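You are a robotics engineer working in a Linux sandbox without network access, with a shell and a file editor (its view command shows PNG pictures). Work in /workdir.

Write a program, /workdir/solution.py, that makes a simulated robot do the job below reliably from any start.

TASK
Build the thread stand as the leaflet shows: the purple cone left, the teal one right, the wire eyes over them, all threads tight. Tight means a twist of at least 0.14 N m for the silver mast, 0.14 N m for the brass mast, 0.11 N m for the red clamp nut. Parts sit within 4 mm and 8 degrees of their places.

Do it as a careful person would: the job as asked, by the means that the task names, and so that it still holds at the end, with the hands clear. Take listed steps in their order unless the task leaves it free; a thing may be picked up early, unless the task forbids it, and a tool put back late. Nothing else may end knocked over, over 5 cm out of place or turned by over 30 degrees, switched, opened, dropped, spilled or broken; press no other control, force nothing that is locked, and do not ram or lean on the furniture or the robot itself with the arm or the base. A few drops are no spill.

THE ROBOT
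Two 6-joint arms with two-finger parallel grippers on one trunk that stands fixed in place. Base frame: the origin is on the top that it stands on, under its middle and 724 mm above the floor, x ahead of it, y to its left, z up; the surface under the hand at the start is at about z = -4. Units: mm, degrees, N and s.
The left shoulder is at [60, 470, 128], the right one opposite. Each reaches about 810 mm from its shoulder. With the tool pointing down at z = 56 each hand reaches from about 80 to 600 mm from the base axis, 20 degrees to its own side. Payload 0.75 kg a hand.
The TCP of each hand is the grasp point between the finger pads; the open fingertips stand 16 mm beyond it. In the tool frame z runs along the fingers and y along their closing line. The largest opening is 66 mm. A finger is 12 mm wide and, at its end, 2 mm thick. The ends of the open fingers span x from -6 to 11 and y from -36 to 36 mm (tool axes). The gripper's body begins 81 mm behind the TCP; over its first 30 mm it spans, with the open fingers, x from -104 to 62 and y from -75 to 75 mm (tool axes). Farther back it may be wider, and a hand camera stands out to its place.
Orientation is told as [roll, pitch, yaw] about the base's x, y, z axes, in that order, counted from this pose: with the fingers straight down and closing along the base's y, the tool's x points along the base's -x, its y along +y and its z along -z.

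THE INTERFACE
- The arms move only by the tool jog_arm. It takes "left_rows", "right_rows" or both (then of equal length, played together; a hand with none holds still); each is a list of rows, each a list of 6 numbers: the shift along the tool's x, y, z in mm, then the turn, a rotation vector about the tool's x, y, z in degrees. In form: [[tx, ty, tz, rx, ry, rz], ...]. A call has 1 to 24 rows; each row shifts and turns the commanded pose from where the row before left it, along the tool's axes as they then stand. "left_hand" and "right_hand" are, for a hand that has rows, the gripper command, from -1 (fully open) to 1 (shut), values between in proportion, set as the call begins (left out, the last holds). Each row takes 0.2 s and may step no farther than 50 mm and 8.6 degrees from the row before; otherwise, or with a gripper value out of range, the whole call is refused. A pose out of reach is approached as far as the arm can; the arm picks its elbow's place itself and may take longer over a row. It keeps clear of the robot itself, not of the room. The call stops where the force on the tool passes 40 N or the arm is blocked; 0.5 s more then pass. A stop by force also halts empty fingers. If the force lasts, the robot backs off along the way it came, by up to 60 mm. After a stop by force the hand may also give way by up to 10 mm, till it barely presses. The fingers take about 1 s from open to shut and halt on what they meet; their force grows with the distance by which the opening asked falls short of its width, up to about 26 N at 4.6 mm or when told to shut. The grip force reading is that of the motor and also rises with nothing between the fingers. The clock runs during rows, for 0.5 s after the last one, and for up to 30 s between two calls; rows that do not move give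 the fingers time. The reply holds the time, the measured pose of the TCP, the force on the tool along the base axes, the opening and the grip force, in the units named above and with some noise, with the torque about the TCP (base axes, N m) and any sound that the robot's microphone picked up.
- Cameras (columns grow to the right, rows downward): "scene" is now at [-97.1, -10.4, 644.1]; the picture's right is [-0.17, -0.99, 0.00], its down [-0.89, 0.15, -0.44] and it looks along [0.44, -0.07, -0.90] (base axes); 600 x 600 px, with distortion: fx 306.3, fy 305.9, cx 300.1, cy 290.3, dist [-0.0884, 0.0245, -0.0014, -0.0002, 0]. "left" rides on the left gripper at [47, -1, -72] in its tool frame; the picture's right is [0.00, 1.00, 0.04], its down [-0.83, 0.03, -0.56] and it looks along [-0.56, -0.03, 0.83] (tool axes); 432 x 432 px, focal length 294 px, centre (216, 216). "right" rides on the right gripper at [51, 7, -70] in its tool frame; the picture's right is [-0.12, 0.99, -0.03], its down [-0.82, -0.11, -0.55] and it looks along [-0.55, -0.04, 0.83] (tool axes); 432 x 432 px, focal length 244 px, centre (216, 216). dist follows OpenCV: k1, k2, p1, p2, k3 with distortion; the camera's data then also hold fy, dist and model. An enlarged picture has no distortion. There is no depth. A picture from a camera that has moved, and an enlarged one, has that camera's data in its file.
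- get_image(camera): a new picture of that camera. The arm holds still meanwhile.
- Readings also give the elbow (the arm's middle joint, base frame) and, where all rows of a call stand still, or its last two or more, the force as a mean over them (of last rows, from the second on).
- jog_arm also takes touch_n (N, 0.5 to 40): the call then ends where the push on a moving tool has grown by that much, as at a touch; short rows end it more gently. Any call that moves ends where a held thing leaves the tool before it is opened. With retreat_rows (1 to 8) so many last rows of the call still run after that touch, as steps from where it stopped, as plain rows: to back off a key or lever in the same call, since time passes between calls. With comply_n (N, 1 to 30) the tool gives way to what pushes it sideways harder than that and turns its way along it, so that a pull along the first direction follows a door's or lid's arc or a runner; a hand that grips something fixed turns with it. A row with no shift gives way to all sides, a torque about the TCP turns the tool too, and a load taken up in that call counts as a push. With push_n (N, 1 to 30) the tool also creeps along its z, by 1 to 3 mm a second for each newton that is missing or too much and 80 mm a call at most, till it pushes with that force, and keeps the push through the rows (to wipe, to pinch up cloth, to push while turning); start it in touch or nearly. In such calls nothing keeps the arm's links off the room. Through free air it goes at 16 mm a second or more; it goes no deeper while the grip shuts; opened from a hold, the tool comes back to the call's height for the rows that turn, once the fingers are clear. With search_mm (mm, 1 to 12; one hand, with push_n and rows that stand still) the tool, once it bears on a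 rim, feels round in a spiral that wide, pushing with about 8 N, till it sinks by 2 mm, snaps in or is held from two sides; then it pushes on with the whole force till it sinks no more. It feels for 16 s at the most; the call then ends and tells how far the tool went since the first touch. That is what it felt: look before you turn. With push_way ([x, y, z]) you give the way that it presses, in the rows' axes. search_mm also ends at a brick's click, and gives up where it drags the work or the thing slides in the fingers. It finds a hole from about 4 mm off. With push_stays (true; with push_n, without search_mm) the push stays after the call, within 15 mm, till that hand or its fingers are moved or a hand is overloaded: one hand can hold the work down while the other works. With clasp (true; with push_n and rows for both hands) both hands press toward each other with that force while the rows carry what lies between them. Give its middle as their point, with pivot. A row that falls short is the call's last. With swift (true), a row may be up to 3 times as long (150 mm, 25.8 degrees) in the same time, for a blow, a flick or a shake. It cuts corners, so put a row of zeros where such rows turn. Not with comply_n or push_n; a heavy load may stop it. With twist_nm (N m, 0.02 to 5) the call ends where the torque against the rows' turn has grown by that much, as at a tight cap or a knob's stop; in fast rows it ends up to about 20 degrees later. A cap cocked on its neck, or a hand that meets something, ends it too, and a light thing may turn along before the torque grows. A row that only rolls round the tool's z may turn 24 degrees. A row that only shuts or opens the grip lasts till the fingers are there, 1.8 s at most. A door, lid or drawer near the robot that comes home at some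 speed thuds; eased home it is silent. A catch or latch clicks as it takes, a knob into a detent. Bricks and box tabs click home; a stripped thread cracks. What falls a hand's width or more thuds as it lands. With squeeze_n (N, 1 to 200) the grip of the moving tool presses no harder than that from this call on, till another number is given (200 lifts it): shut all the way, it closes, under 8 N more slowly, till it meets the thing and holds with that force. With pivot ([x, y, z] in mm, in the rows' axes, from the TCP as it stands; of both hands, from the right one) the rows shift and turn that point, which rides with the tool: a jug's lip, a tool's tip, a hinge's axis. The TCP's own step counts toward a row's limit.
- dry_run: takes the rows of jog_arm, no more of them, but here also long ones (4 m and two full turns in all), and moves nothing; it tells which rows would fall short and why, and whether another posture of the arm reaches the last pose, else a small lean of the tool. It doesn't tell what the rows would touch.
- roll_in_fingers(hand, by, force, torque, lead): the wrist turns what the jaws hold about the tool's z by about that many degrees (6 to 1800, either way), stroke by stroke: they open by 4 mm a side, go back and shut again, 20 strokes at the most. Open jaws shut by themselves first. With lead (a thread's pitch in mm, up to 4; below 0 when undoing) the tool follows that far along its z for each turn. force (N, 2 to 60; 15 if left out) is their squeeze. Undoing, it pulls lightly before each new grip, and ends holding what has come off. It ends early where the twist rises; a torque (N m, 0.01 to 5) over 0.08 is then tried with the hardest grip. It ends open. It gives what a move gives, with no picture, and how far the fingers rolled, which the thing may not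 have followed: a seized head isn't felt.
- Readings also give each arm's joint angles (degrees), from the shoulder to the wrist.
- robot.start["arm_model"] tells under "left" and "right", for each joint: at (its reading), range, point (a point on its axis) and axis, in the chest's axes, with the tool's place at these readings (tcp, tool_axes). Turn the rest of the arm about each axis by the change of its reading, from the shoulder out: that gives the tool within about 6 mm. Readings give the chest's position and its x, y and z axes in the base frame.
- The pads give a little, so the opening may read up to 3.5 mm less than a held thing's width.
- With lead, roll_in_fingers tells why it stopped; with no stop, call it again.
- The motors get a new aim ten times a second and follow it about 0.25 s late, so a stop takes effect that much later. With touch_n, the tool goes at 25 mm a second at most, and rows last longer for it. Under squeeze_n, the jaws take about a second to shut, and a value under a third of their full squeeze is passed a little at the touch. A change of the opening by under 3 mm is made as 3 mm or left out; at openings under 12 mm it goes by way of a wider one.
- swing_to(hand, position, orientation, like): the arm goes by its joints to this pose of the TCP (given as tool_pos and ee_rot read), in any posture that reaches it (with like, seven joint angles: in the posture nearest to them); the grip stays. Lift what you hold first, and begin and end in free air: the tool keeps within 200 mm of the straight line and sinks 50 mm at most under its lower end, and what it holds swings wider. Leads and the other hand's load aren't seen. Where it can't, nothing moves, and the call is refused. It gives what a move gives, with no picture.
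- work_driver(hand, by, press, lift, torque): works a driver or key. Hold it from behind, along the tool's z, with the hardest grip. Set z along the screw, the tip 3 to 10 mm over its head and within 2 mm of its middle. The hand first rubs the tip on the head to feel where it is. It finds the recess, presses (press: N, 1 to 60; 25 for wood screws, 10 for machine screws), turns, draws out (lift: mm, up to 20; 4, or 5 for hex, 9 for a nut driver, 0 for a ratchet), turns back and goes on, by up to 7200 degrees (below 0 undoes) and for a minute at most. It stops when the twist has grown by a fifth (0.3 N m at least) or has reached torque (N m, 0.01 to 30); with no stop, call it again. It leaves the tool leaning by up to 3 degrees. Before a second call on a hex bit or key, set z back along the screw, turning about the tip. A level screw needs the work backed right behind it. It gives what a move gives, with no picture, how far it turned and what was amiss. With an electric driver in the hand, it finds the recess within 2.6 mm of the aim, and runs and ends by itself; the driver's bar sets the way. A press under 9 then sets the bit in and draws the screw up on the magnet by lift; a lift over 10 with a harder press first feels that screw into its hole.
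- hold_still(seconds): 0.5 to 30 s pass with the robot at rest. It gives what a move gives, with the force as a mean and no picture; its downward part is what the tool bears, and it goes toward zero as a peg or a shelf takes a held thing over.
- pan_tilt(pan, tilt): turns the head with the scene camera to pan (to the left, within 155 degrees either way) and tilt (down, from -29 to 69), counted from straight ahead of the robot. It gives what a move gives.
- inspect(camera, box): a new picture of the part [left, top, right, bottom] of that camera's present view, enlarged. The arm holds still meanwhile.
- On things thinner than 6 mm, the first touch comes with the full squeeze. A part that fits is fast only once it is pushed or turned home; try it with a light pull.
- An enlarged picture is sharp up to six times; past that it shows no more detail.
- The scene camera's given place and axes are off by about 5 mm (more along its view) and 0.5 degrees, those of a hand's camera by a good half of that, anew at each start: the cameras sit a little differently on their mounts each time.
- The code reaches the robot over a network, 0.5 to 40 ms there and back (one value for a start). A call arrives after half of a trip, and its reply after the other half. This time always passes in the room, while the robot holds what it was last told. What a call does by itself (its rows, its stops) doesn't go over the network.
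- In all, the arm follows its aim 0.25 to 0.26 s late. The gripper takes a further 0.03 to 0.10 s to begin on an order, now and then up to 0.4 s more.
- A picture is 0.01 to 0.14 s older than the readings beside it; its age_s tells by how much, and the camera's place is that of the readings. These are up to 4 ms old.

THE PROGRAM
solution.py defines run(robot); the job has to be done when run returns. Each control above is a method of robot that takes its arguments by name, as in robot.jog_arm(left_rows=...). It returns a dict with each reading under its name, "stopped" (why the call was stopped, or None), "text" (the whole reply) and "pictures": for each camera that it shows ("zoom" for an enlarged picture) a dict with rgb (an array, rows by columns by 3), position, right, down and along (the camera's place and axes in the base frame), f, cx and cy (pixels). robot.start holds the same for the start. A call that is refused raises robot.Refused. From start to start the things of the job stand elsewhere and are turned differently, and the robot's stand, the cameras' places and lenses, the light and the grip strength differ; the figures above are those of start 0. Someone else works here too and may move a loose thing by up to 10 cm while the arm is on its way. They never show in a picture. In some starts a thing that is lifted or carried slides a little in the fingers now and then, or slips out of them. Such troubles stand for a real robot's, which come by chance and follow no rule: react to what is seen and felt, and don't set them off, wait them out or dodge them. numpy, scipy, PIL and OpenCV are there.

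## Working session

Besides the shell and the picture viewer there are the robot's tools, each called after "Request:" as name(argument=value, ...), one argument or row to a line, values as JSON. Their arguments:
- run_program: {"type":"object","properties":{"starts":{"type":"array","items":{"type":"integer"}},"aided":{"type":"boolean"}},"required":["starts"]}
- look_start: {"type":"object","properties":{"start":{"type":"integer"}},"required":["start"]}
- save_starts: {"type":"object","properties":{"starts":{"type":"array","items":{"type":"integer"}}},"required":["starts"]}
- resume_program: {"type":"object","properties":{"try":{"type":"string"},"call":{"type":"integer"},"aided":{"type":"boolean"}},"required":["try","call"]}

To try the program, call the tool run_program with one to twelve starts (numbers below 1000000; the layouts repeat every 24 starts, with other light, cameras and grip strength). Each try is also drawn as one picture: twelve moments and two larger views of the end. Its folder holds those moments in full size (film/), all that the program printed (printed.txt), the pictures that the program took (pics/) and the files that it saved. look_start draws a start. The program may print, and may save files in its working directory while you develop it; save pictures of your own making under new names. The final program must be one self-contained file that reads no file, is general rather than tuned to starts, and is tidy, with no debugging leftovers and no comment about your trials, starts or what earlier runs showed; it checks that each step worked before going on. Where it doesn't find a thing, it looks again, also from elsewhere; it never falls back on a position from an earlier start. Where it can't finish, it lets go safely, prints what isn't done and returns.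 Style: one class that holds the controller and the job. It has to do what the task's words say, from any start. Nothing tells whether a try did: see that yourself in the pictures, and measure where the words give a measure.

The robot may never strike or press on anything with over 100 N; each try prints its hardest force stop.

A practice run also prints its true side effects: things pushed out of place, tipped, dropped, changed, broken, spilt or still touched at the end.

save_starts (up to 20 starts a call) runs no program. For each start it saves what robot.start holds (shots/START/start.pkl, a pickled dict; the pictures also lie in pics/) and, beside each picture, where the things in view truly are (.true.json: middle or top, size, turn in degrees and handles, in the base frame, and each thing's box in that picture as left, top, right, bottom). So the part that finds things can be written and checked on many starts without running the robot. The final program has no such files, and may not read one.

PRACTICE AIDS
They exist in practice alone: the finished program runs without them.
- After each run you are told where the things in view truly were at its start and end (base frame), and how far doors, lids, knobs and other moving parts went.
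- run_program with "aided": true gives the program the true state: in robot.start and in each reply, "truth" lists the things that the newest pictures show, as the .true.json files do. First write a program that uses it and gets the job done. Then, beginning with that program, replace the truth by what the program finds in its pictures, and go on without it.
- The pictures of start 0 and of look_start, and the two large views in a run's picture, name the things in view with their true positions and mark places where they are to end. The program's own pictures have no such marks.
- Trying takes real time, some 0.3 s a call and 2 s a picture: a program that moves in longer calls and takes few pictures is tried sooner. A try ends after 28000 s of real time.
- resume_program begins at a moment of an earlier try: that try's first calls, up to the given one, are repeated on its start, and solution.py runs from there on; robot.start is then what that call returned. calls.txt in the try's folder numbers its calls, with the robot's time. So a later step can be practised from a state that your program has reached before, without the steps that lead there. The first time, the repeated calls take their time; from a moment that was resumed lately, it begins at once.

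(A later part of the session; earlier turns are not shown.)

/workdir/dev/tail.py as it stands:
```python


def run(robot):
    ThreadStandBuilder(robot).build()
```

```bash
cd /workdir; grep -vE "look|settle" runs/064_start122/log.txt | cut -c1-210
```

```text
== guide bar #882 t=914 cpu=0
+ plan guide bar right tilt 12 cost 9.0
    guide bar at [-195.5    8.1 -177.7] tilt [-0.3 -0.3] yaw 176.5 in hand [-2.4  0.2 19.1] [12.5 -0.4] F [-0.2 -0.4 -3.4]
!  #917 DROP guide bar [-26.9   1.6  41.4]
   TRUE [('thread gu', [311.0, -47.0, 31.0], -66.0, 180), ('red clamp', [313.0, -357.0, 18.0], 90.0, 0), ('thread st', [274.0, -62.0, 27.0], -76.0, 0)]
!! #925 the guide bar has left the fingers ['mount', 'glide', 'follow']
!  #933 lodged False 53%
== guide bar #933 t=968 cpu=9
!  #948 find guide bar scene True 85% [84.  4. 20.] lean 1 
+ plan guide bar right tilt 36 cost 12.2
+ #983 FOOT [45.2 -0.6 -0.4]
   TRUE [('thread gu', [321.0, -74.0, 31.0], -64.0, 180), ('red clamp', [313.0, -357.0, 18.0], 90.0, 0), ('thread st', [274.0, -62.0, 27.0], -76.0, 0)]
!  #984 slide [ 0. 72.  0.] [  17.3  -31.    14.     0.6   -0.5 -169.6] True [  15.1  -27.5   14.     0.6   -0.5 -168.3]
== guide bar #984 t=1029 cpu=26
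+ plan guide bar right tilt 12 cost 15.3
+ #1022 FOOT [45.2 -1.1 -0.4]
   TRUE [('thread gu', [334.0, -94.0, 31.0], -28.0, 180), ('red clamp', [313.0, -357.0, 18.0], 90.0, 0), ('thread st', [274.0, -62.0, 27.0], -76.0, 0)]
!  #1023 slide [ 0. 72.  0.] [  30.8  -63.7   14.     0.6   -0.2 -132.3] True [  30.9  -64.1   14.     0.6   -0.2 -131.9]
== guide bar #1023 t=1076 cpu=34
+ plan guide bar right tilt 24 cost 14.3
+ plan guide bar right tilt 24 cost 14.5
+ plan guide bar left tilt 36 cost 13.1
    guide bar at [ -10.5  -64.2 -164.4] tilt [ 0.4 -0.3] yaw -132.7 in hand [ 3.1  0.  18. ] [-23.2  -0.1] F [ 0.2 -0.2 -5. ]

+ #1076 STAND guide bar at [ -80.9  247.4 -213. ] tilt [-0.2  0.1] yaw 134.0 foot [45.5 -1.1 -0.3] 88%
== guide bar #1076 t=1134 cpu=42
+ plan guide bar left tilt 36 cost 13.3
!  #1089 weak guide bar 5%
!  #1090 find guide bar left False 3% [ 13. 225.   5.] lean 1 was [ 13. 225.   5.]
!! #1090 the guide bar is not where it was ['mount', 'grasp', 'reach_in']
!  #1098 lodged False 53%
== guide bar #1098 t=1171 cpu=57
!  #1113 find guide bar scene True 90% [ 32. 179.   6.] lean 0 
+ plan guide bar left tilt 36 cost 24.9
    guide bar at [ -63.1  200.1 -178.3] tilt [-0.3  0.2] yaw 135.2 in hand [ 5.5 -0.1 19.1] [-33.5   0. ] F [-0.1  0.6 -2.6]
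!  #1134 DROP guide bar [ 0.4 -0.4 40.4]
   TRUE [('thread gu', [283.0, -61.0, 237.0], 105.0, 180), ('red clamp', [313.0, -357.0, 18.0], 90.0, 0), ('thread st', [274.0, -62.0, 27.0], -76.0, 0)]
!! #1142 the guide bar has left the fingers ['mount', 'glide', 'follow']
== clamp nut #1147 t=1231 cpu=71
+ plan clamp nut right tilt 12 cost 6.7
    clamp nut at [ -66.6 -285.1 -188.3] tilt [-0.1  0.2] in hand [ 1.2 -0.1 19.8] [-11.7   0.2] F [-0.5 -0.9 -3. ]
    clamp nut at [-3.7 -0.4 27.8] tilt [-0.1 -1. ] in hand [ 1.8  0.  20.1] [-10.6   0.1] F [-3.7 -6.4 -4. ]
    clamp nut at [ 0.4  0.1 13.7] tilt [-0.3 -0.6] in hand [ 1.6 -0.  20.1] [-9.9  0.2] F [-1.3 -3.2 -0.9]
    clamp nut at [ 0.1 -0.1  6.3] tilt [-0.4 -0.7] in hand [ 1.2 -0.  20.9] [-9.4  0.1] F [6.2 7.6 4.7]

+ #1199 STAND clamp nut at [0.5 0.  6.5] tilt [-0.6 -0.5] foot [45.3 -0.8 -0.3] 80%
== screw #1199 t=1276 cpu=76
+ #1202 skew -0.1 84%
+ run_down 6.04
+ arc clamp nut right tilt 10 deg 202.5
 w26.2 T6 F11, w24.3 T3 F11, w26.2 T3 F8, w24.6 T10 F5, w26.2 T6 F10, w24.6 T4 F9, w26.1 T10 F9, w24.3 T6 F8, w26.2 T7 F13, w24.5 T7 F9, w26.2 T7 F7,
+ #1324 STAND clamp nut at [ 0.1 -0.   0.7] tilt [-0.8 -0.3] foot [45.5 -1.  -0.4] 76%
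+ #1327 skew -0.2 81%
== tighten #1327 t=1518 cpu=80
+ arc clamp nut right tilt 10 deg 202.5
+ #1349 skew -0.1 80%
+ #1370 skew -0.3 83%
+ #1374 skew -0.7 83%
 w25.0 T30 F10,
+ #1385 STAND clamp nut at [ 0.1 -0.1  0.6] tilt [-0.9 -0.1] foot [45.5 -1.1 -0.4] 78%
+ tighten clamp nut True n 18 w [24.2 24.2 24.2 24.3 25. ] T [ 8 15 22 32 30] median 6
+ #1388 skew -0.6 81%
+ #1396 STAND purple cone at [-1.   0.4  0.2] tilt [ 0.2 -0. ] foot [45.4 -1.  -0.3] 92%
+ #1402 STAND teal cone at [0.3 0.6 0.2] tilt [ 0.1 -0.1] foot [45.3 -1.  -0.4] 90%
+ #1405 skew -0.5 79%
== END [] t=1575
```

```bash
cd /workdir && cat dev/build.sh && dev/build.sh && wc solution.py && awk 'length>100' solution.py | wc -l && python -m pyflakes solution.py; cp solution.py dev/final_candidate4.py; diff dev/final_candidate3.py solution.py | head -400
```

```text
#!/bin/bash
# build.sh            -> final solution ; build.sh exp.py -> dev solution
cd /workdir
if [ -z "$1" ]; then cat dev/src/*.py dev/tail.py > solution.py; else cat dev/src/*.py dev/debug.py dev/$1 > solution.py; fi
python -m py_compile solution.py
 1846 10865 93877 solution.py
0
306a307,311
> # How a fallen guide bar can lodge on the stand: behind the cones (flat, wedged, on edge) or on top.
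> LODGINGS = [shift(x, y, z) @ spin("z", yaw * DEG) @ spin("y", tilt * DEG)
>             for x, z, yaw, tilt in ((11, PLATE, 180, 0), (11, 35, 180, -31), (15, 25, 180, 90),
>                                     (BOSS_X, 139, 0, 0)) for y in range(-16, 17, 8)]
> 
357c362
<         "saucer": ([0, 20], [180, 160], 8), "cone": ([0], [95], 48), "bar": ([0], [180], 90),
---
>         "saucer": ([0, 20], [180, 160], 8), "cone": ([0], [95], 48), "bar": ([0], [90], 90),
1043a1049,1056
>     def find_lodged(self, bar):
>         """Seeks the guide bar with all cameras where it can lodge on the stand."""
>         centre = carry(self.place(self.foot), (0, 0, 60))
>         views = self.look(self.standing(), centre, 130, self.cameras())
>         bar.match = least = (LIKELY + SURE) / 2
>         self.reconsider(views, bar, self.place(self.foot) @ LODGINGS)
>         bar.known = bar.match > least
> 
1259c1272
<     def plan(self, part, start, goal, rise=0):
---
>     def plan(self, part, start, goal, rise=0, lifted=True):
1268c1281
<                 costs = self.costs(arm, part, tools, 35, gaps) + 6 * (shallower > 0)
---
>                 costs = self.costs(arm, part, tools, 35 * lifted, gaps) + 6 * (shallower > 0)
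1270c1283
<                     put = self.costs(arm, part, goal @ holds, rise + 20, gaps)
---
>                     put = self.costs(arm, part, goal @ holds, rise + 20 * lifted, gaps)
1303a1317,1334
>     def drags(self, part, beside):
>         """Poses to which a straight pull at a spot can bring a part, scored by the room there."""
>         start, points, found = self.place(part), self.obstacles(part), []
>         points = points[points[:, 2] > self.ground(start[:3, 3]) + 3]
>         others, from_above = cKDTree(points), cKDTree(points[:, :2])
>         pivot = pose((start @ beside)[:3, 3]) @ spin("z", heading(start @ beside))
>         moves = grid(*[range(-140, 141, 14)] * 2, [0], [0], [0], np.arange(-40, 41, 10) * DEG)
>         fewest = (others.query(self.cloud(part))[0] < 3).sum()
>         for share in np.linspace(0.05, 1, 20):
>             places = pivot @ motion(share * moves) @ inv(pivot) @ start
>             rubs = (others.query(carry(places, part.cloud), distance_upper_bound=3)[0] < 3).sum(1)
>             free = rubs <= fewest + 3
>             moves, places, fewest = moves[free], places[free], np.minimum(rubs, fewest)[free]
>             spots = np.array([places, places @ beside])[..., :2, 3]
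>             room = np.c_[from_above.query(spots)[0].T, BOARD - abs(spots[0]) + 30].min(1)
>             found.append(Bag(score=room.max(), beside=beside, goal=places[room.argmax()]))
>         return ranked(found)[::6]
> 
1410a1442,1454
>     def slide(self, part, beside, goal):
>         """Moves a part on what it rests on, by a spot beside its grip; tells if a hand could."""
>         spot = GRIPS[part.kind]
>         if plan := self.plan(part, self.place(part) @ beside, goal @ beside, lifted=False):
>             self.reach_in(plan.arm, part, beside @ plan.grip, spot)
>             self.fingers(plan.arm, 0, 8)
>             self.glide(plan.arm, goal @ beside @ plan.grip, 3)
>             self.settle(plan.arm, goal @ beside @ plan.grip)
>             self.suppose(part, goal, HINGE if part.holder else 2 * PUSH, part.holder)
>             self.withdraw(plan.arm, part, spot)
>             self.check_stand(self.foot)
>         return plan is not None
> 
1568,1580c1612,1614
<         bar, start = self.bar, self.place(self.bar)
<         goal = start @ spin("z", degrees * DEG)
<         for beside in (shift(y=38), shift(y=-38)):
<             if plan := self.plan(bar, start @ beside, goal @ beside):
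<                 self.reach_in(plan.arm, bar, beside @ plan.grip, GRIPS["bar"])
<                 self.fingers(plan.arm, 0, 8)
<                 self.glide(plan.arm, goal @ beside @ plan.grip, 3)
<                 self.settle(plan.arm, goal @ beside @ plan.grip)
<                 self.suppose(bar, goal, HINGE, self.foot)
<                 self.withdraw(plan.arm, bar, GRIPS["bar"])
<                 self.check_stand(self.foot)
<                 return
<         raise RuntimeError(f"no hand can turn the {bar.name}")
---
>         goal = self.place(self.bar) @ spin("z", degrees * DEG)
>         if not any(self.slide(self.bar, shift(y=y), goal) for y in (38, -38)):
>             raise RuntimeError(f"no hand can turn the {self.bar.name}")
1632c1666,1678
<         raise RuntimeError(f"no hand can take the {part.name} to its seat")
---
>         if part is not self.bar or not self.dislodge(part):
>             raise RuntimeError(f"no hand can take the {part.name} to its seat")
> 
>     def dislodge(self, bar):
>         """Tips the guide bar off its edge or drags it free by one end; tells if a hand could."""
>         start = self.place(bar)
>         level = shift(z=6) @ spin("y", np.arctan2(start[2, 0], start[2, 2])) @ shift(z=-6)
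>         if abs(lean(start) - 90) < 30 and self.ground(start[:3, 3]) < PLATE:
>             tipped = start @ spin("y", -np.copysign(45 * DEG, start[0, 2]))
>             if self.slide(bar, level, shift(z=10) @ tipped):
>                 return True
>         drags = ranked(drag for y in (72, -72) for drag in self.drags(bar, shift(y=y) @ level))
>         return any(self.slide(bar, drag.beside, drag.goal) for drag in drags)
1728a1775,1776
>                 if part is self.bar:
>                     self.find_lodged(part)
1742c1790
<         for count in range(9):
---
>         for count in range(12):
python3.13: No module named pyflakes
```

Request:
run_program(
  starts=[140,141,142,143,144,145],
)

```text
start 140: the program ran to its end; ended at 1441 s after 1339 calls; force stops 0; side effects: none; picture: runs/065_start140/film.png
truly, at the start (base frame, mm): thread guide bar middle [155.0, -39.0, 11.0], turned -82.0 degrees; wooden spindle middle [138.0, 135.0, 66.0], turned 30.0 degrees; cone saucer middle [105.0, 261.0, 12.0], turned -131.0 degrees; purple serger cone middle [309.0, -318.0, 56.0], turned 75.0 degrees; wooden spindle middle [175.0, -213.0, 66.0], turned 27.0 degrees; cone saucer middle [207.0, -266.0, 12.0], turned -93.0 degrees; teal serger cone middle [243.0, 180.0, 56.0], turned -112.0 degrees; silver mast middle [313.0, 119.0, 64.0], turned 149.0 degrees; brass mast middle [350.0, -152.0, 65.0], turned 177.0 degrees; red clamp nut middle [173.0, 102.0, 14.0], turned -176.0 degrees; thread stand foot middle [289.0, -25.0, 22.0], turned -84.0 degrees; thread stand parts board middle [243.0, -30.0, 9.0], turned -84.0 degrees; leaflet middle [542.0, -392.0, 126.0], turned -84.0 degrees; iron heat dial middle [740.0, 28.0, 233.0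], turned to 0.0 degrees (shut 0.0, open 270.0); iron middle [738.0, 43.0, 230.0], turned -84.0 degrees
truly, at the end (base frame, mm): thread guide bar middle [297.0, -24.0, 228.0], turned -83.0 degrees; cone saucer middle [257.0, 30.0, 47.0], turned -135.0 degrees; purple serger cone middle [257.0, 29.0, 95.0], turned 68.0 degrees; cone saucer middle [269.0, -86.0, 47.0], turned -117.0 degrees; teal serger cone middle [270.0, -86.0, 95.0], turned -110.0 degrees; silver mast middle [325.0, -21.0, 80.0], turned -118.0 degrees; brass mast middle [325.0, -21.0, 186.0], turned -94.0 degrees; red clamp nut middle [325.0, -21.0, 243.0], turned 156.0 degrees; leaflet middle [542.0, -392.0, 126.0], turned -84.0 degrees; orange t-shirt middle [335.0, -690.0, 19.0], its own corners (two of the hem, then the upper outer ends) [[354.0, -695.0, -6.0], [314.0, -641.0, -5.0], [288.0, -607.0, -1.0], [409.0, -755.0, -6.0]], the middle of its top edge [323.0, -576.0, -5.0], 24% lying open; thread stand foot middle [289.0, -25.0, 22.0], turned -84.0 degrees; thread stand parts board middle [243.0, -30.0, 9.0], turned -84.0 degrees
truly, parts that move: iron heat dial turns from 0 (shut) to 270 (open) degrees: 0 at the start, 0 to 0 on the way, 0 at the end
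Mishap: the silver mast has left the fingers.

start 141: the program ran to its end; ended at 1133 s after 1099 calls; force stops 0; side effects: none; picture: runs/065_start141/film.png
truly, at the start (base frame, mm): thread guide bar middle [132.0, -27.0, 11.0], turned 86.0 degrees; wooden spindle middle [138.0, 128.0, 64.0], turned 61.0 degrees; cone saucer middle [284.0, 287.0, 7.0], turned 24.0 degrees; purple serger cone middle [225.0, 181.0, 55.0], turned 50.0 degrees; wooden spindle middle [130.0, -213.0, 64.0], turned 166.0 degrees; cone saucer middle [177.0, -352.0, 12.0], turned 43.0 degrees; teal serger cone middle [262.0, -282.0, 55.0], turned -127.0 degrees; silver mast middle [301.0, -198.0, 63.0], turned 107.0 degrees; brass mast middle [308.0, 105.0, 64.0], turned -47.0 degrees; red clamp nut middle [251.0, -336.0, 14.0], turned 0.0 degrees; thread stand foot middle [264.0, -46.0, 22.0], turned -91.0 degrees; thread stand parts board middle [219.0, -45.0, 9.0], turned -91.0 degrees; leaflet middle [457.0, -411.0, 127.0], turned -91.0 degrees; iron heat dial middle [719.0, -53.0, 236.0], turned to 0.0 degrees (shut 0.0, open 270.0); iron middle [719.0, -37.0, 232.0], turned -91.0 degrees
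truly, at the end (base frame, mm): thread guide bar middle [275.0, -51.0, 223.0], turned -92.0 degrees; wooden spindle middle [243.0, 9.0, 80.0], turned 43.0 degrees; cone saucer middle [244.0, 8.0, 46.0], turned -137.0 degrees; purple serger cone middle [242.0, 9.0, 93.0], turned 24.0 degrees; wooden spindle middle [238.0, -105.0, 80.0], turned 179.0 degrees; cone saucer middle [238.0, -105.0, 46.0], turned 166.0 degrees; teal serger cone middle [238.0, -104.0, 93.0], turned -74.0 degrees; silver mast middle [302.0, -51.0, 78.0], turned -76.0 degrees; brass mast middle [302.0, -51.0, 182.0], turned 112.0 degrees; red clamp nut middle [302.0, -51.0, 238.0], turned -153.0 degrees; leaflet middle [457.0, -411.0, 127.0], turned -91.0 degrees; orange t-shirt middle [225.0, -711.0, 20.0], its own corners (two of the hem, then the upper outer ends) [[243.0, -719.0, -5.0], [210.0, -660.0, -5.0], [189.0, -623.0, -1.0], [289.0, -785.0, -5.0]], the middle of its top edge [227.0, -596.0, -5.0], 24% lying open; thread stand foot middle [267.0, -49.0, 22.0], turned -93.0 degrees; thread stand parts board middle [219.0, -45.0, 9.0], turned -91.0 degrees
truly, parts that move: iron heat dial turns from 0 (shut) to 270 (open) degrees: 0 at the start, 0 to 0 on the way, 0 at the end

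start 142: the program ran to its end; ended at 1419 s after 1255 calls; force stops 0; side effects: none; picture: runs/065_start142/film.png
truly, at the start (base frame, mm): thread guide bar middle [147.0, -23.0, 16.0], turned 90.0 degrees; wooden spindle middle [117.0, 132.0, 72.0], turned -95.0 degrees; cone saucer middle [154.0, 180.0, 17.0], turned 36.0 degrees; purple serger cone middle [312.0, 269.0, 62.0], turned 43.0 degrees; wooden spindle middle [168.0, -220.0, 72.0], turned 109.0 degrees; cone saucer middle [227.0, -396.0, 5.0], turned -96.0 degrees; teal serger cone middle [355.0, -332.0, 62.0], turned 77.0 degrees; silver mast middle [296.0, 138.0, 70.0], turned 115.0 degrees; brass mast middle [331.0, -151.0, 71.0], turned 30.0 degrees; red clamp nut middle [219.0, -153.0, 20.0], turned 1.0 degrees; thread stand foot middle [277.0, -25.0, 28.0], turned -82.0 degrees; thread stand parts board middle [230.0, -31.0, 14.0], turned -82.0 degrees; leaflet middle [530.0, -340.0, 131.0], turned -81.0 degrees; iron heat dial middle [724.0, 45.0, 237.0], turned to 0.0 degrees (shut 0.0, open 270.0); iron middle [722.0, 59.0, 233.0], turned -82.0 degrees
truly, at the end (base frame, mm): thread guide bar middle [287.0, -26.0, 237.0], turned -82.0 degrees; cone saucer middle [245.0, 30.0, 53.0], turned 9.0 degrees; purple serger cone middle [245.0, 29.0, 102.0], turned 5.0 degrees; cone saucer middle [259.0, -88.0, 53.0], turned 97.0 degrees; teal serger cone middle [259.0, -89.0, 102.0], turned 143.0 degrees; silver mast middle [315.0, -21.0, 86.0], turned -139.0 degrees; brass mast middle [315.0, -21.0, 194.0], turned 153.0 degrees; red clamp nut middle [315.0, -21.0, 253.0], turned 121.0 degrees; leaflet middle [530.0, -340.0, 131.0], turned -81.0 degrees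; orange t-shirt middle [347.0, -687.0, 24.0], its own corners (two of the hem, then the upper outer ends) [[366.0, -693.0, 0.0], [324.0, -640.0, 0.0], [297.0, -607.0, 4.0], [423.0, -750.0, -1.0]], the middle of its top edge [330.0, -574.0, 0.0], 24% lying open; thread stand foot middle [278.0, -26.0, 28.0], turned -83.0 degrees; thread stand parts board middle [230.0, -31.0, 14.0], turned -82.0 degrees
truly, parts that move: iron heat dial turns from 0 (shut) to 270 (open) degrees: 0 at the start, 0 to 0 on the way, 0 at the end
Mishap: the saucer is not where it was.

start 143: the program ran to its end; ended at 1420 s after 1309 calls; force stops 0; side effects: none; picture: runs/065_start143/film.png
truly, at the start (base frame, mm): thread guide bar middle [115.0, -16.0, 15.0], turned -93.0 degrees; wooden spindle middle [109.0, 149.0, 71.0], turned -30.0 degrees; cone saucer middle [309.0, 302.0, 16.0], turned -167.0 degrees; purple serger cone middle [142.0, 269.0, 61.0], turned 132.0 degrees; wooden spindle middle [123.0, -204.0, 71.0], turned -161.0 degrees; cone saucer middle [169.0, -358.0, 13.0], turned 150.0 degrees; teal serger cone middle [276.0, -335.0, 61.0], turned -81.0 degrees; silver mast middle [289.0, 151.0, 69.0], turned 97.0 degrees; brass mast middle [316.0, -172.0, 70.0], turned 160.0 degrees; red clamp nut middle [191.0, -221.0, 19.0], turned -145.0 degrees; thread stand foot middle [251.0, -22.0, 27.0], turned -88.0 degrees; thread stand parts board middle [204.0, -24.0, 13.0], turned -88.0 degrees; leaflet middle [476.0, -417.0, 130.0], turned -87.0 degrees; iron heat dial middle [704.0, 2.0, 230.0], turned to 0.0 degrees (shut 0.0, open 270.0); iron middle [703.0, 15.0, 227.0], turned -88.0 degrees
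truly, at the end (base frame, mm): thread guide bar middle [260.0, -23.0, 235.0], turned -87.0 degrees; cone saucer middle [221.0, 36.0, 52.0], turned -114.0 degrees; purple serger cone middle [221.0, 37.0, 101.0], turned 109.0 degrees; cone saucer middle [228.0, -82.0, 52.0], turned -9.0 degrees; teal serger cone middle [228.0, -83.0, 101.0], turned -19.0 degrees; silver mast middle [288.0, -21.0, 85.0], turned -88.0 degrees; brass mast middle [288.0, -21.0, 192.0], turned -2.0 degrees; red clamp nut middle [288.0, -21.0, 251.0], turned 125.0 degrees; leaflet middle [476.0, -417.0, 130.0], turned -87.0 degrees; orange t-shirt middle [252.0, -688.0, 23.0], its own corners (two of the hem, then the upper outer ends) [[270.0, -696.0, -1.0], [234.0, -638.0, -1.0], [211.0, -603.0, 3.0], [321.0, -758.0, -2.0]], the middle of its top edge [247.0, -574.0, -1.0], 24% lying open; thread stand foot middle [251.0, -22.0, 27.0], turned -88.0 degrees
truly, parts that move: iron heat dial turns from 0 (shut) to 270 (open) degrees: 0 at the start, 0 to 0 on the way, 0 at the end

start 144: the program ran to its end; ended at 1403 s after 1259 calls; force stops 0; side effects: none; picture: runs/065_start144/film.png
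truly, at the start (base frame, mm): thread guide bar middle [148.0, -37.0, 13.0], turned 90.0 degrees; wooden spindle middle [150.0, 135.0, 67.0], turned 101.0 degrees; cone saucer middle [173.0, 233.0, 14.0], turned 70.0 degrees; purple serger cone middle [346.0, 271.0, 58.0], turned -178.0 degrees; wooden spindle middle [148.0, -208.0, 67.0], turned -121.0 degrees; cone saucer middle [189.0, -335.0, 14.0], turned 56.0 degrees; teal serger cone middle [276.0, -439.0, 15.0], turned 159.0 degrees; silver mast middle [304.0, -214.0, 65.0], turned 180.0 degrees; brass mast middle [333.0, 130.0, 66.0], turned -40.0 degrees; red clamp nut middle [151.0, -153.0, 16.0], turned 109.0 degrees; thread stand foot middle [280.0, -38.0, 24.0], turned -90.0 degrees; thread stand parts board middle [235.0, -37.0, 11.0], turned -90.0 degrees; leaflet middle [479.0, -399.0, 128.0], turned -90.0 degrees; iron heat dial middle [735.0, -36.0, 233.0], turned to 0.0 degrees (shut 0.0, open 270.0); iron middle [735.0, -21.0, 230.0], turned -90.0 degrees
truly, at the end (base frame, mm): thread guide bar middle [289.0, -39.0, 226.0], turned -90.0 degrees; cone saucer middle [254.0, 19.0, 48.0], turned 122.0 degrees; purple serger cone middle [255.0, 20.0, 96.0], turned 127.0 degrees; cone saucer middle [254.0, -94.0, 48.0], turned -1.0 degrees; teal serger cone middle [255.0, -94.0, 96.0], turned -16.0 degrees; silver mast middle [316.0, -39.0, 81.0], turned 94.0 degrees; brass mast middle [316.0, -39.0, 184.0], turned -158.0 degrees; red clamp nut middle [316.0, -39.0, 241.0], turned 4.0 degrees; leaflet middle [479.0, -399.0, 128.0], turned -90.0 degrees; orange t-shirt middle [252.0, -703.0, 20.0], its own corners (two of the hem, then the upper outer ends) [[270.0, -712.0, -3.0], [236.0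, -653.0, -3.0], [214.0, -616.0, 1.0], [318.0, -777.0, -4.0]], the middle of its top edge [256.0, -583.0, -3.0], 24% lying open; thread stand foot middle [280.0, -38.0, 24.0], turned -91.0 degrees; thread stand parts board middle [235.0, -37.0, 11.0], turned -90.0 degrees
truly, parts that move: iron heat dial turns from 0 (shut) to 270 (open) degrees: 0 at the start, 0 to 0 on the way, 0 at the end
Mishap: the teal cone has left the fingers.

start 145: the program ran to its end; ended at 1558 s after 1379 calls; force stops 0; side effects: none; picture: runs/065_start145/film.png
truly, at the start (base frame, mm): thread guide bar middle [150.0, -27.0, 16.0], turned 94.0 degrees; wooden spindle middle [116.0, 149.0, 72.0], turned 78.0 degrees; cone saucer middle [195.0, 138.0, 17.0], turned 172.0 degrees; purple serger cone middle [308.0, 254.0, 62.0], turned -91.0 degrees; wooden spindle middle [160.0, -205.0, 72.0], turned -82.0 degrees; cone saucer middle [236.0, -297.0, 17.0], turned -116.0 degrees; teal serger cone middle [360.0, -322.0, 62.0], turned 160.0 degrees; silver mast middle [295.0, 151.0, 70.0], turned -99.0 degrees; brass mast middle [320.0, -173.0, 71.0], turned -113.0 degrees; red clamp nut middle [131.0, -181.0, 19.0], turned 93.0 degrees; thread stand foot middle [273.0, -11.0, 28.0], turned -83.0 degrees; leaflet middle [519.0, -332.0, 131.0], turned -84.0 degrees; thread stand parts board middle [226.0, -17.0, 14.0], turned -83.0 degrees; orange t-shirt middle [330.0, -675.0, 24.0], its own corners (two of the hem, then the upper outer ends) [[348.0, -681.0, -1.0], [307.0, -627.0, -1.0], [281.0, -594.0, 3.0], [404.0, -739.0, -1.0]], the middle of its top edge [315.0, -562.0, -1.0], 24% lying open; cream pillowcase middle [766.0, -339.0, 161.0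], its own corners [[627.0, -171.0, 158.0], [628.0, -178.0, 160.0], [626.0, -177.0, 162.0], [634.0, -172.0, 162.0]], 28% lying open; ironing board middle [758.0, -243.0, -283.0], turned -83.0 degrees
truly, at the end (base frame, mm): thread guide bar middle [283.0, -9.0, 238.0], turned -81.0 degrees; cone saucer middle [239.0, 44.0, 52.0], turned -149.0 degrees; purple serger cone middle [238.0, 46.0, 102.0], turned -134.0 degrees; cone saucer middle [254.0, -73.0, 52.0], turned -170.0 degrees; teal serger cone middle [254.0, -74.0, 102.0], turned -133.0 degrees; silver mast middle [310.0, -6.0, 86.0], turned -10.0 degrees; brass mast middle [310.0, -6.0, 194.0], turned -23.0 degrees; red clamp nut middle [310.0, -6.0, 253.0], turned -98.0 degrees; leaflet middle [519.0, -332.0, 131.0], turned -84.0 degrees; orange t-shirt middle [330.0, -675.0, 24.0], its own corners (two of the hem, then the upper outer ends) [[348.0, -681.0, -1.0], [307.0, -627.0, -1.0], [281.0, -594.0, 3.0], [404.0, -739.0, -1.0]], the middle of its top edge [315.0, -562.0, -1.0], 24% lying open
truly, parts that move: iron heat dial turns from 0 (shut) to 270 (open) degrees: 0 at the start, 0 to 0 on the way, 0 at the end
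```

View /workdir/runs/065_start144/film.png

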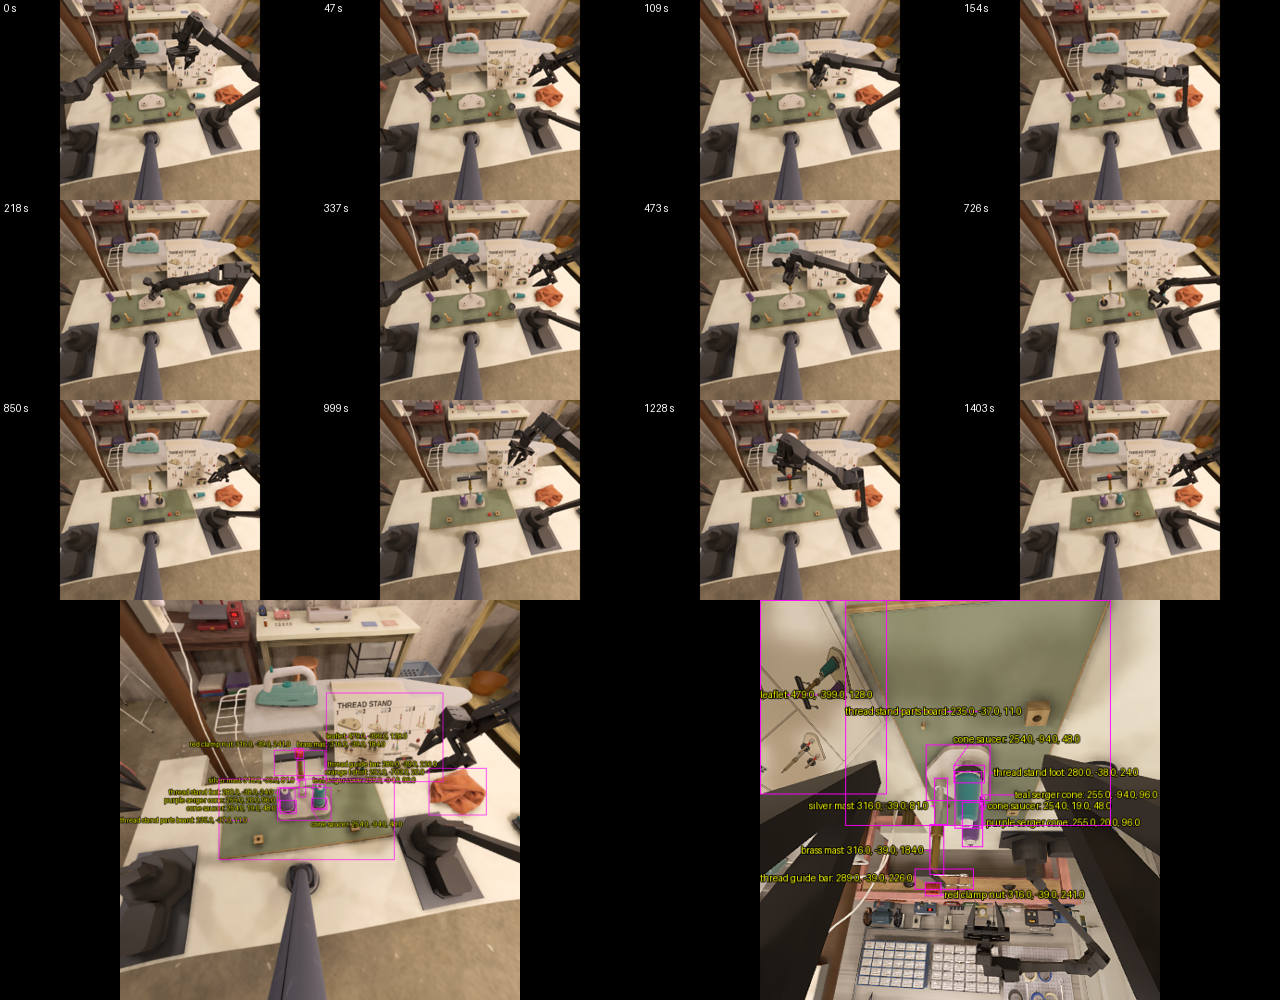

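```bash
cd /workdir && for s in 140 141 142 143 144 145; do echo == $s; cat runs/065_start$s/printed.txt; ls runs/065_start$s | tr '\n' ' '; done; ls runs/065_start144/film
```

```text
== 140
Mishap: the silver mast has left the fingers.
calls.txt film film.png pics printed.txt solution.py == 141
calls.txt film film.png pics printed.txt solution.py == 142
Mishap: the saucer is not where it was.
calls.txt film film.png pics printed.txt solution.py == 143
calls.txt film film.png pics printed.txt solution.py == 144
Mishap: the teal cone has left the fingers.
calls.txt film film.png pics printed.txt solution.py == 145
calls.txt film film.png pics printed.txt solution.py 00_0s.png
01_47s.png
02_109s.png
03_154s.png
04_218s.png
05_337s.png
06_473s.png
07_726s.png
08_850s.png
09_999s.png
10_1228s.png
11_1403s.png
```

Request:
run_program(
  starts=[146,147,148,149,150,151],
)

```text
start 146: the program ran to its end; ended at 1422 s after 1291 calls; force stops 0; side effects: none; picture: runs/066_start146/film.png
truly, at the start (base frame, mm): thread guide bar middle [141.0, -95.0, 15.0], turned 102.0 degrees; wooden spindle middle [75.0, 82.0, 71.0], turned 73.0 degrees; cone saucer middle [187.0, 259.0, 15.0], turned -147.0 degrees; purple serger cone middle [195.0, 72.0, 62.0], turned 121.0 degrees; wooden spindle middle [185.0, -268.0, 71.0], turned 128.0 degrees; cone saucer middle [202.0, -330.0, 16.0], turned 50.0 degrees; teal serger cone middle [377.0, -313.0, 62.0], turned -160.0 degrees; silver mast middle [294.0, 89.0, 70.0], turned 43.0 degrees; brass mast middle [344.0, -186.0, 71.0], turned 105.0 degrees; red clamp nut middle [313.0, -358.0, 18.0], turned 90.0 degrees; thread stand foot middle [274.0, -61.0, 27.0], turned -76.0 degrees; thread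 stand parts board middle [228.0, -73.0, 13.0], turned -76.0 degrees; leaflet middle [555.0, -347.0, 130.0], turned -75.0 degrees; iron heat dial middle [712.0, 54.0, 231.0], turned to 0.0 degrees (shut 0.0, open 270.0); iron middle [709.0, 67.0, 228.0], turned -76.0 degrees
truly, at the end (base frame, mm): thread guide bar middle [283.0, -60.0, 237.0], turned -75.0 degrees; wooden spindle middle [233.0, -11.0, 87.0], turned 91.0 degrees; cone saucer middle [233.0, -12.0, 52.0], turned 151.0 degrees; purple serger cone middle [233.0, -11.0, 101.0], turned 128.0 degrees; wooden spindle middle [262.0, -127.0, 87.0], turned -180.0 degrees; cone saucer middle [262.0, -127.0, 52.0], turned 44.0 degrees; teal serger cone middle [262.0, -127.0, 101.0], turned -80.0 degrees; silver mast middle [310.0, -53.0, 85.0], turned -59.0 degrees; brass mast middle [310.0, -53.0, 194.0], turned 23.0 degrees; red clamp nut middle [310.0, -53.0, 253.0], turned 47.0 degrees; leaflet middle [555.0, -347.0, 130.0], turned -75.0 degrees; thread stand foot middle [274.0, -62.0, 27.0], turned -76.0 degrees; thread stand parts board middle [229.0, -73.0, 13.0], turned -76.0 degrees; orange t-shirt middle [411.0, -714.0, 23.0], its own corners (two of the hem, then the upper outer ends) [[430.0, -717.0, -2.0], [383.0, -669.0, -2.0], [353.0, -639.0, 2.0], [493.0, -768.0, -2.0]], the middle of its top edge [383.0, -603.0, -1.0], 24% lying open
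truly, parts that move: iron heat dial turns from 0 (shut) to 270 (open) degrees: 0 at the start, 0 to 0 on the way, 0 at the end

start 147: the program ran to its end; ended at 1332 s after 1145 calls; force stops 0; side effects: none; picture: runs/066_start147/film.png
truly, at the start (base frame, mm): thread guide bar middle [126.0, -18.0, 9.0], turned 96.0 degrees; wooden spindle middle [109.0, 149.0, 63.0], turned 112.0 degrees; cone saucer middle [187.0, 152.0, 10.0], turned -102.0 degrees; purple serger cone middle [287.0, 210.0, 54.0], turned 111.0 degrees; wooden spindle middle [134.0, -197.0, 63.0], turned 145.0 degrees; cone saucer middle [190.0, -333.0, 10.0], turned 106.0 degrees; teal serger cone middle [295.0, -323.0, 54.0], turned -93.0 degrees; silver mast middle [290.0, -183.0, 62.0], turned 44.0 degrees; brass mast middle [269.0, 160.0, 63.0], turned -72.0 degrees; red clamp nut middle [209.0, -196.0, 12.0], turned -170.0 degrees; leaflet middle [486.0, -353.0, 124.0], turned -84.0 degrees; thread stand foot middle [254.0, -14.0, 20.0], turned -86.0 degrees; thread stand parts board middle [208.0, -18.0, 7.0], turned -86.0 degrees; iron heat dial middle [706.0, 24.0, 227.0], turned to 0.0 degrees (shut 0.0, open 270.0); iron middle [705.0, 38.0, 224.0], turned -86.0 degrees; cream pillowcase middle [731.0, -366.0, 154.0], its own corners [[600.0, -192.0, 152.0], [601.0, -198.0, 153.0], [599.0, -197.0, 155.0], [607.0, -193.0, 156.0]], 28% lying open
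truly, at the end (base frame, mm): thread guide bar middle [262.0, -14.0, 224.0], turned -85.0 degrees; cone saucer middle [223.0, 40.0, 44.0], turned -132.0 degrees; purple serger cone middle [223.0, 41.0, 92.0], turned 61.0 degrees; cone saucer middle [232.0, -74.0, 44.0], turned -124.0 degrees; teal serger cone middle [232.0, -73.0, 92.0], turned -21.0 degrees; silver mast middle [290.0, -12.0, 77.0], turned -120.0 degrees; brass mast middle [290.0, -12.0, 182.0], turned 1.0 degrees; red clamp nut middle [290.0, -12.0, 239.0], turned 123.0 degrees; leaflet middle [486.0, -353.0, 124.0], turned -84.0 degrees; orange t-shirt middle [278.0, -680.0, 17.0], its own corners (two of the hem, then the upper outer ends) [[296.0, -687.0, -7.0], [258.0, -631.0, -7.0], [234.0, -597.0, -3.0], [349.0, -748.0, -8.0]], the middle of its top edge [269.0, -566.0, -7.0], 24% lying open
truly, parts that move: iron heat dial turns from 0 (shut) to 270 (open) degrees: 0 at the start, 0 to 0 on the way, 0 at the end

start 148: the program ran to its end; ended at 1359 s after 1205 calls; force stops 0; side effects: none; picture: runs/066_start148/film.png
truly, at the start (base frame, mm): thread guide bar middle [142.0, -40.0, 14.0], turned 103.0 degrees; wooden spindle middle [119.0, 138.0, 70.0], turned -51.0 degrees; cone saucer middle [112.0, 248.0, 15.0], turned -145.0 degrees; purple serger cone middle [251.0, -221.0, 60.0], turned -116.0 degrees; wooden spindle middle [150.0, -212.0, 70.0], turned 151.0 degrees; cone saucer middle [192.0, -370.0, 11.0], turned -30.0 degrees; teal serger cone middle [242.0, 294.0, 60.0], turned -95.0 degrees; silver mast middle [294.0, 153.0, 68.0], turned 52.0 degrees; brass mast middle [323.0, -177.0, 69.0], turned -158.0 degrees; red clamp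 nut middle [214.0, -173.0, 18.0], turned -98.0 degrees; thread stand foot middle [268.0, -25.0, 26.0], turned -85.0 degrees; thread stand parts board middle [222.0, -29.0, 12.0], turned -85.0 degrees; leaflet middle [499.0, -366.0, 129.0], turned -85.0 degrees; iron middle [718.0, 35.0, 238.0], turned -85.0 degrees; iron heat dial middle [720.0, 19.0, 241.0], turned to 0.0 degrees (shut 0.0, open 270.0)
truly, at the end (base frame, mm): thread guide bar middle [277.0, -23.0, 233.0], turned -85.0 degrees; cone saucer middle [237.0, 32.0, 51.0], turned -159.0 degrees; purple serger cone middle [238.0, 33.0, 99.0], turned -135.0 degrees; cone saucer middle [248.0, -85.0, 51.0], turned 143.0 degrees; teal serger cone middle [248.0, -83.0, 99.0], turned -93.0 degrees; silver mast middle [305.0, -20.0, 84.0], turned -142.0 degrees; brass mast middle [305.0, -20.0, 190.0], turned 9.0 degrees; red clamp nut middle [305.0, -20.0, 248.0], turned 152.0 degrees; leaflet middle [499.0, -366.0, 129.0], turned -85.0 degrees; orange t-shirt middle [302.0, -690.0, 23.0], its own corners (two of the hem, then the upper outer ends) [[321.0, -697.0, -2.0], [282.0, -641.0, -2.0], [257.0, -607.0, 2.0], [374.0, -757.0, -2.0]], the middle of its top edge [292.0, -576.0, -2.0], 24% lying open; thread stand foot middle [269.0, -24.0, 26.0], turned -85.0 degrees; thread stand parts board middle [222.0, -29.0, 12.0], turned -85.0 degrees
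truly, parts that move: iron heat dial turns from 0 (shut) to 270 (open) degrees: 0 at the start, 0 to 0 on the way, 0 at the end

start 149: the program ran to its end; ended at 1378 s after 1278 calls; force stops 0; side effects: none; picture: runs/066_start149/film.png
truly, at the start (base frame, mm): thread guide bar middle [145.0, -52.0, 16.0], turned 101.0 degrees; wooden spindle middle [126.0, 108.0, 69.0], turned 64.0 degrees; cone saucer middle [146.0, 226.0, 17.0], turned 65.0 degrees; purple serger cone middle [336.0, -286.0, 60.0], turned -66.0 degrees; wooden spindle middle [135.0, -238.0, 69.0], turned -8.0 degrees; cone saucer middle [169.0, -320.0, 17.0], turned -87.0 degrees; teal serger cone middle [268.0, 178.0, 60.0], turned 68.0 degrees; silver mast middle [294.0, 124.0, 67.0], turned 16.0 degrees; brass mast middle [336.0, -187.0, 68.0], turned 89.0 degrees; red clamp nut middle [190.0, -180.0, 19.0], turned 98.0 degrees; thread stand foot middle [269.0, -48.0, 27.0], turned -85.0 degrees; thread stand parts board middle [225.0, -52.0, 14.0], turned -85.0 degrees; leaflet middle [504.0, -405.0, 132.0], turned -85.0 degrees; iron heat dial middle [722.0, -3.0, 233.0], turned to 0.0 degrees (shut 0.0, open 270.0); iron middle [721.0, 11.0, 230.0], turned -85.0 degrees
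truly, at the end (base frame, mm): thread guide bar middle [278.0, -49.0, 225.0], turned -84.0 degrees; wooden spindle middle [239.0, 4.0, 84.0], turned 68.0 degrees; cone saucer middle [239.0, 4.0, 50.0], turned 101.0 degrees; purple serger cone middle [239.0, 5.0, 97.0], turned -2.0 degrees; wooden spindle middle [248.0, -107.0, 84.0], turned 1.0 degrees; cone saucer middle [248.0, -107.0, 50.0], turned -145.0 degrees; teal serger cone middle [247.0, -107.0, 97.0], turned 89.0 degrees; silver mast middle [304.0, -47.0, 82.0], turned -7.0 degrees; brass mast middle [304.0, -47.0, 184.0], turned 83.0 degrees; red clamp nut middle [304.0, -47.0, 240.0], turned 123.0 degrees; leaflet middle [504.0, -405.0, 132.0], turned -85.0 degrees; orange t-shirt middle [305.0, -714.0, 25.0], its own corners (two of the hem, then the upper outer ends) [[323.0, -720.0, 0.0], [284.0, -665.0, 0.0], [259.0, -631.0, 4.0], [377.0, -780.0, 0.0]], the middle of its top edge [294.0, -599.0, 0.0], 24% lying open; thread stand foot middle [269.0, -49.0, 27.0], turned -85.0 degrees; thread stand parts board middle [225.0, -52.0, 14.0], turned -85.0 degrees
truly, parts that move: iron heat dial turns from 0 (shut) to 270 (open) degrees: 0 at the start, 0 to 0 on the way, 0 at the end

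start 150: the program ran to its end; ended at 1380 s after 1247 calls; force stops 0; side effects: none; picture: runs/066_start150/film.png
truly, at the start (base frame, mm): thread guide bar middle [155.0, -11.0, 13.0], turned 99.0 degrees; wooden spindle middle [111.0, 152.0, 68.0], turned -79.0 degrees; cone saucer middle [241.0, 284.0, 14.0], turned 93.0 degrees; purple serger cone middle [228.0, 167.0, 59.0], turned -168.0 degrees; wooden spindle middle [176.0, -189.0, 68.0], turned -90.0 degrees; cone saucer middle [224.0, -345.0, 9.0], turned 161.0 degrees; teal serger cone middle [328.0, -238.0, 59.0], turned -70.0 degrees; silver mast middle [344.0, -109.0, 66.0], turned 105.0 degrees; brass mast middle [297.0, 145.0, 67.0], turned -68.0 degrees; red clamp nut middle [351.0, 154.0, 10.0], turned -175.0 degrees; thread stand foot middle [274.0, 6.0, 25.0], turned -79.0 degrees; thread stand parts board middle [229.0, -2.0, 11.0], turned -79.0 degrees; leaflet middle [546.0, -301.0, 128.0], turned -81.0 degrees; iron heat dial middle [720.0, 94.0, 239.0], turned to 0.0 degrees (shut 0.0, open 270.0); iron middle [717.0, 110.0, 235.0], turned -79.0 degrees
truly, at the end (base frame, mm): thread guide bar middle [284.0, 8.0, 230.0], turned -78.0 degrees; cone saucer middle [239.0, 57.0, 49.0], turned 141.0 degrees; purple serger cone middle [239.0, 57.0, 97.0], turned -178.0 degrees; wooden spindle middle [260.0, -56.0, 83.0], turned -65.0 degrees; cone saucer middle [260.0, -56.0, 49.0], turned -58.0 degrees; teal serger cone middle [261.0, -56.0, 97.0], turned -3.0 degrees; silver mast middle [310.0, 13.0, 82.0], turned 158.0 degrees; brass mast middle [310.0, 13.0, 187.0], turned 22.0 degrees; red clamp nut middle [310.0, 13.0, 245.0], turned -63.0 degrees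; leaflet middle [546.0, -301.0, 128.0], turned -81.0 degrees; orange t-shirt middle [374.0, -653.0, 22.0], its own corners (two of the hem, then the upper outer ends) [[393.0, -657.0, -3.0], [349.0, -606.0, -3.0], [321.0, -574.0, 1.0], [452.0, -712.0, -3.0]], the middle of its top edge [352.0, -540.0, -3.0], 24% lying open
truly, parts that move: iron heat dial turns from 0 (shut) to 270 (open) degrees: 0 at the start, 0 to 0 on the way, 0 at the end
Mishap: the clamp nut does not lie as it seemed to.

start 151: the program ran to its end; ended at 1249 s after 1171 calls; force stops 0; side effects: none; picture: runs/066_start151/film.png
truly, at the start (base frame, mm): thread guide bar middle [128.0, -68.0, 14.0], turned 96.0 degrees; wooden spindle middle [97.0, 109.0, 67.0], turned -113.0 degrees; cone saucer middle [26.0, 165.0, 11.0], turned 123.0 degrees; purple serger cone middle [258.0, 234.0, 58.0], turned -146.0 degrees; wooden spindle middle [143.0, -226.0, 67.0], turned -157.0 degrees; cone saucer middle [186.0, -332.0, 15.0], turned 113.0 degrees; teal serger cone middle [303.0, -294.0, 58.0], turned -21.0 degrees; silver mast middle [284.0, 110.0, 66.0], turned 40.0 degrees; brass mast middle [308.0, -185.0, 67.0], turned 94.0 degrees; red clamp nut middle [176.0, -226.0, 18.0], turned 60.0 degrees; leaflet middle [503.0, -388.0, 130.0], turned -83.0 degrees; thread stand foot middle [248.0, -41.0, 26.0], turned -82.0 degrees; thread stand parts board middle [204.0, -47.0, 12.0], turned -82.0 degrees
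truly, at the end (base frame, mm): thread guide bar middle [258.0, -39.0, 225.0], turned -83.0 degrees; wooden spindle middle [218.0, 13.0, 82.0], turned -114.0 degrees; cone saucer middle [218.0, 13.0, 49.0], turned -123.0 degrees; purple serger cone middle [219.0, 13.0, 96.0], turned -177.0 degrees; cone saucer middle [232.0, -99.0, 49.0], turned 40.0 degrees; teal serger cone middle [231.0, -98.0, 96.0], turned 39.0 degrees; silver mast middle [285.0, -36.0, 81.0], turned 95.0 degrees; brass mast middle [285.0, -36.0, 184.0], turned 166.0 degrees; red clamp nut middle [285.0, -36.0, 239.0], turned -77.0 degrees; leaflet middle [503.0, -388.0, 130.0], turned -83.0 degrees; orange t-shirt middle [315.0, -704.0, 23.0], its own corners (two of the hem, then the upper outer ends) [[334.0, -709.0, -1.0], [292.0, -656.0, -1.0], [266.0, -623.0, 3.0], [390.0, -767.0, -2.0]], the middle of its top edge [299.0, -590.0, -1.0], 24% lying open; thread stand foot middle [250.0, -40.0, 26.0], turned -83.0 degrees; thread stand parts board middle [204.0, -47.0, 12.0], turned -82.0 degrees
truly, parts that move: iron heat dial turns from 0 (shut) to 270 (open) degrees: 0 at the start, 0 to 0 on the way, 0 at the end
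```

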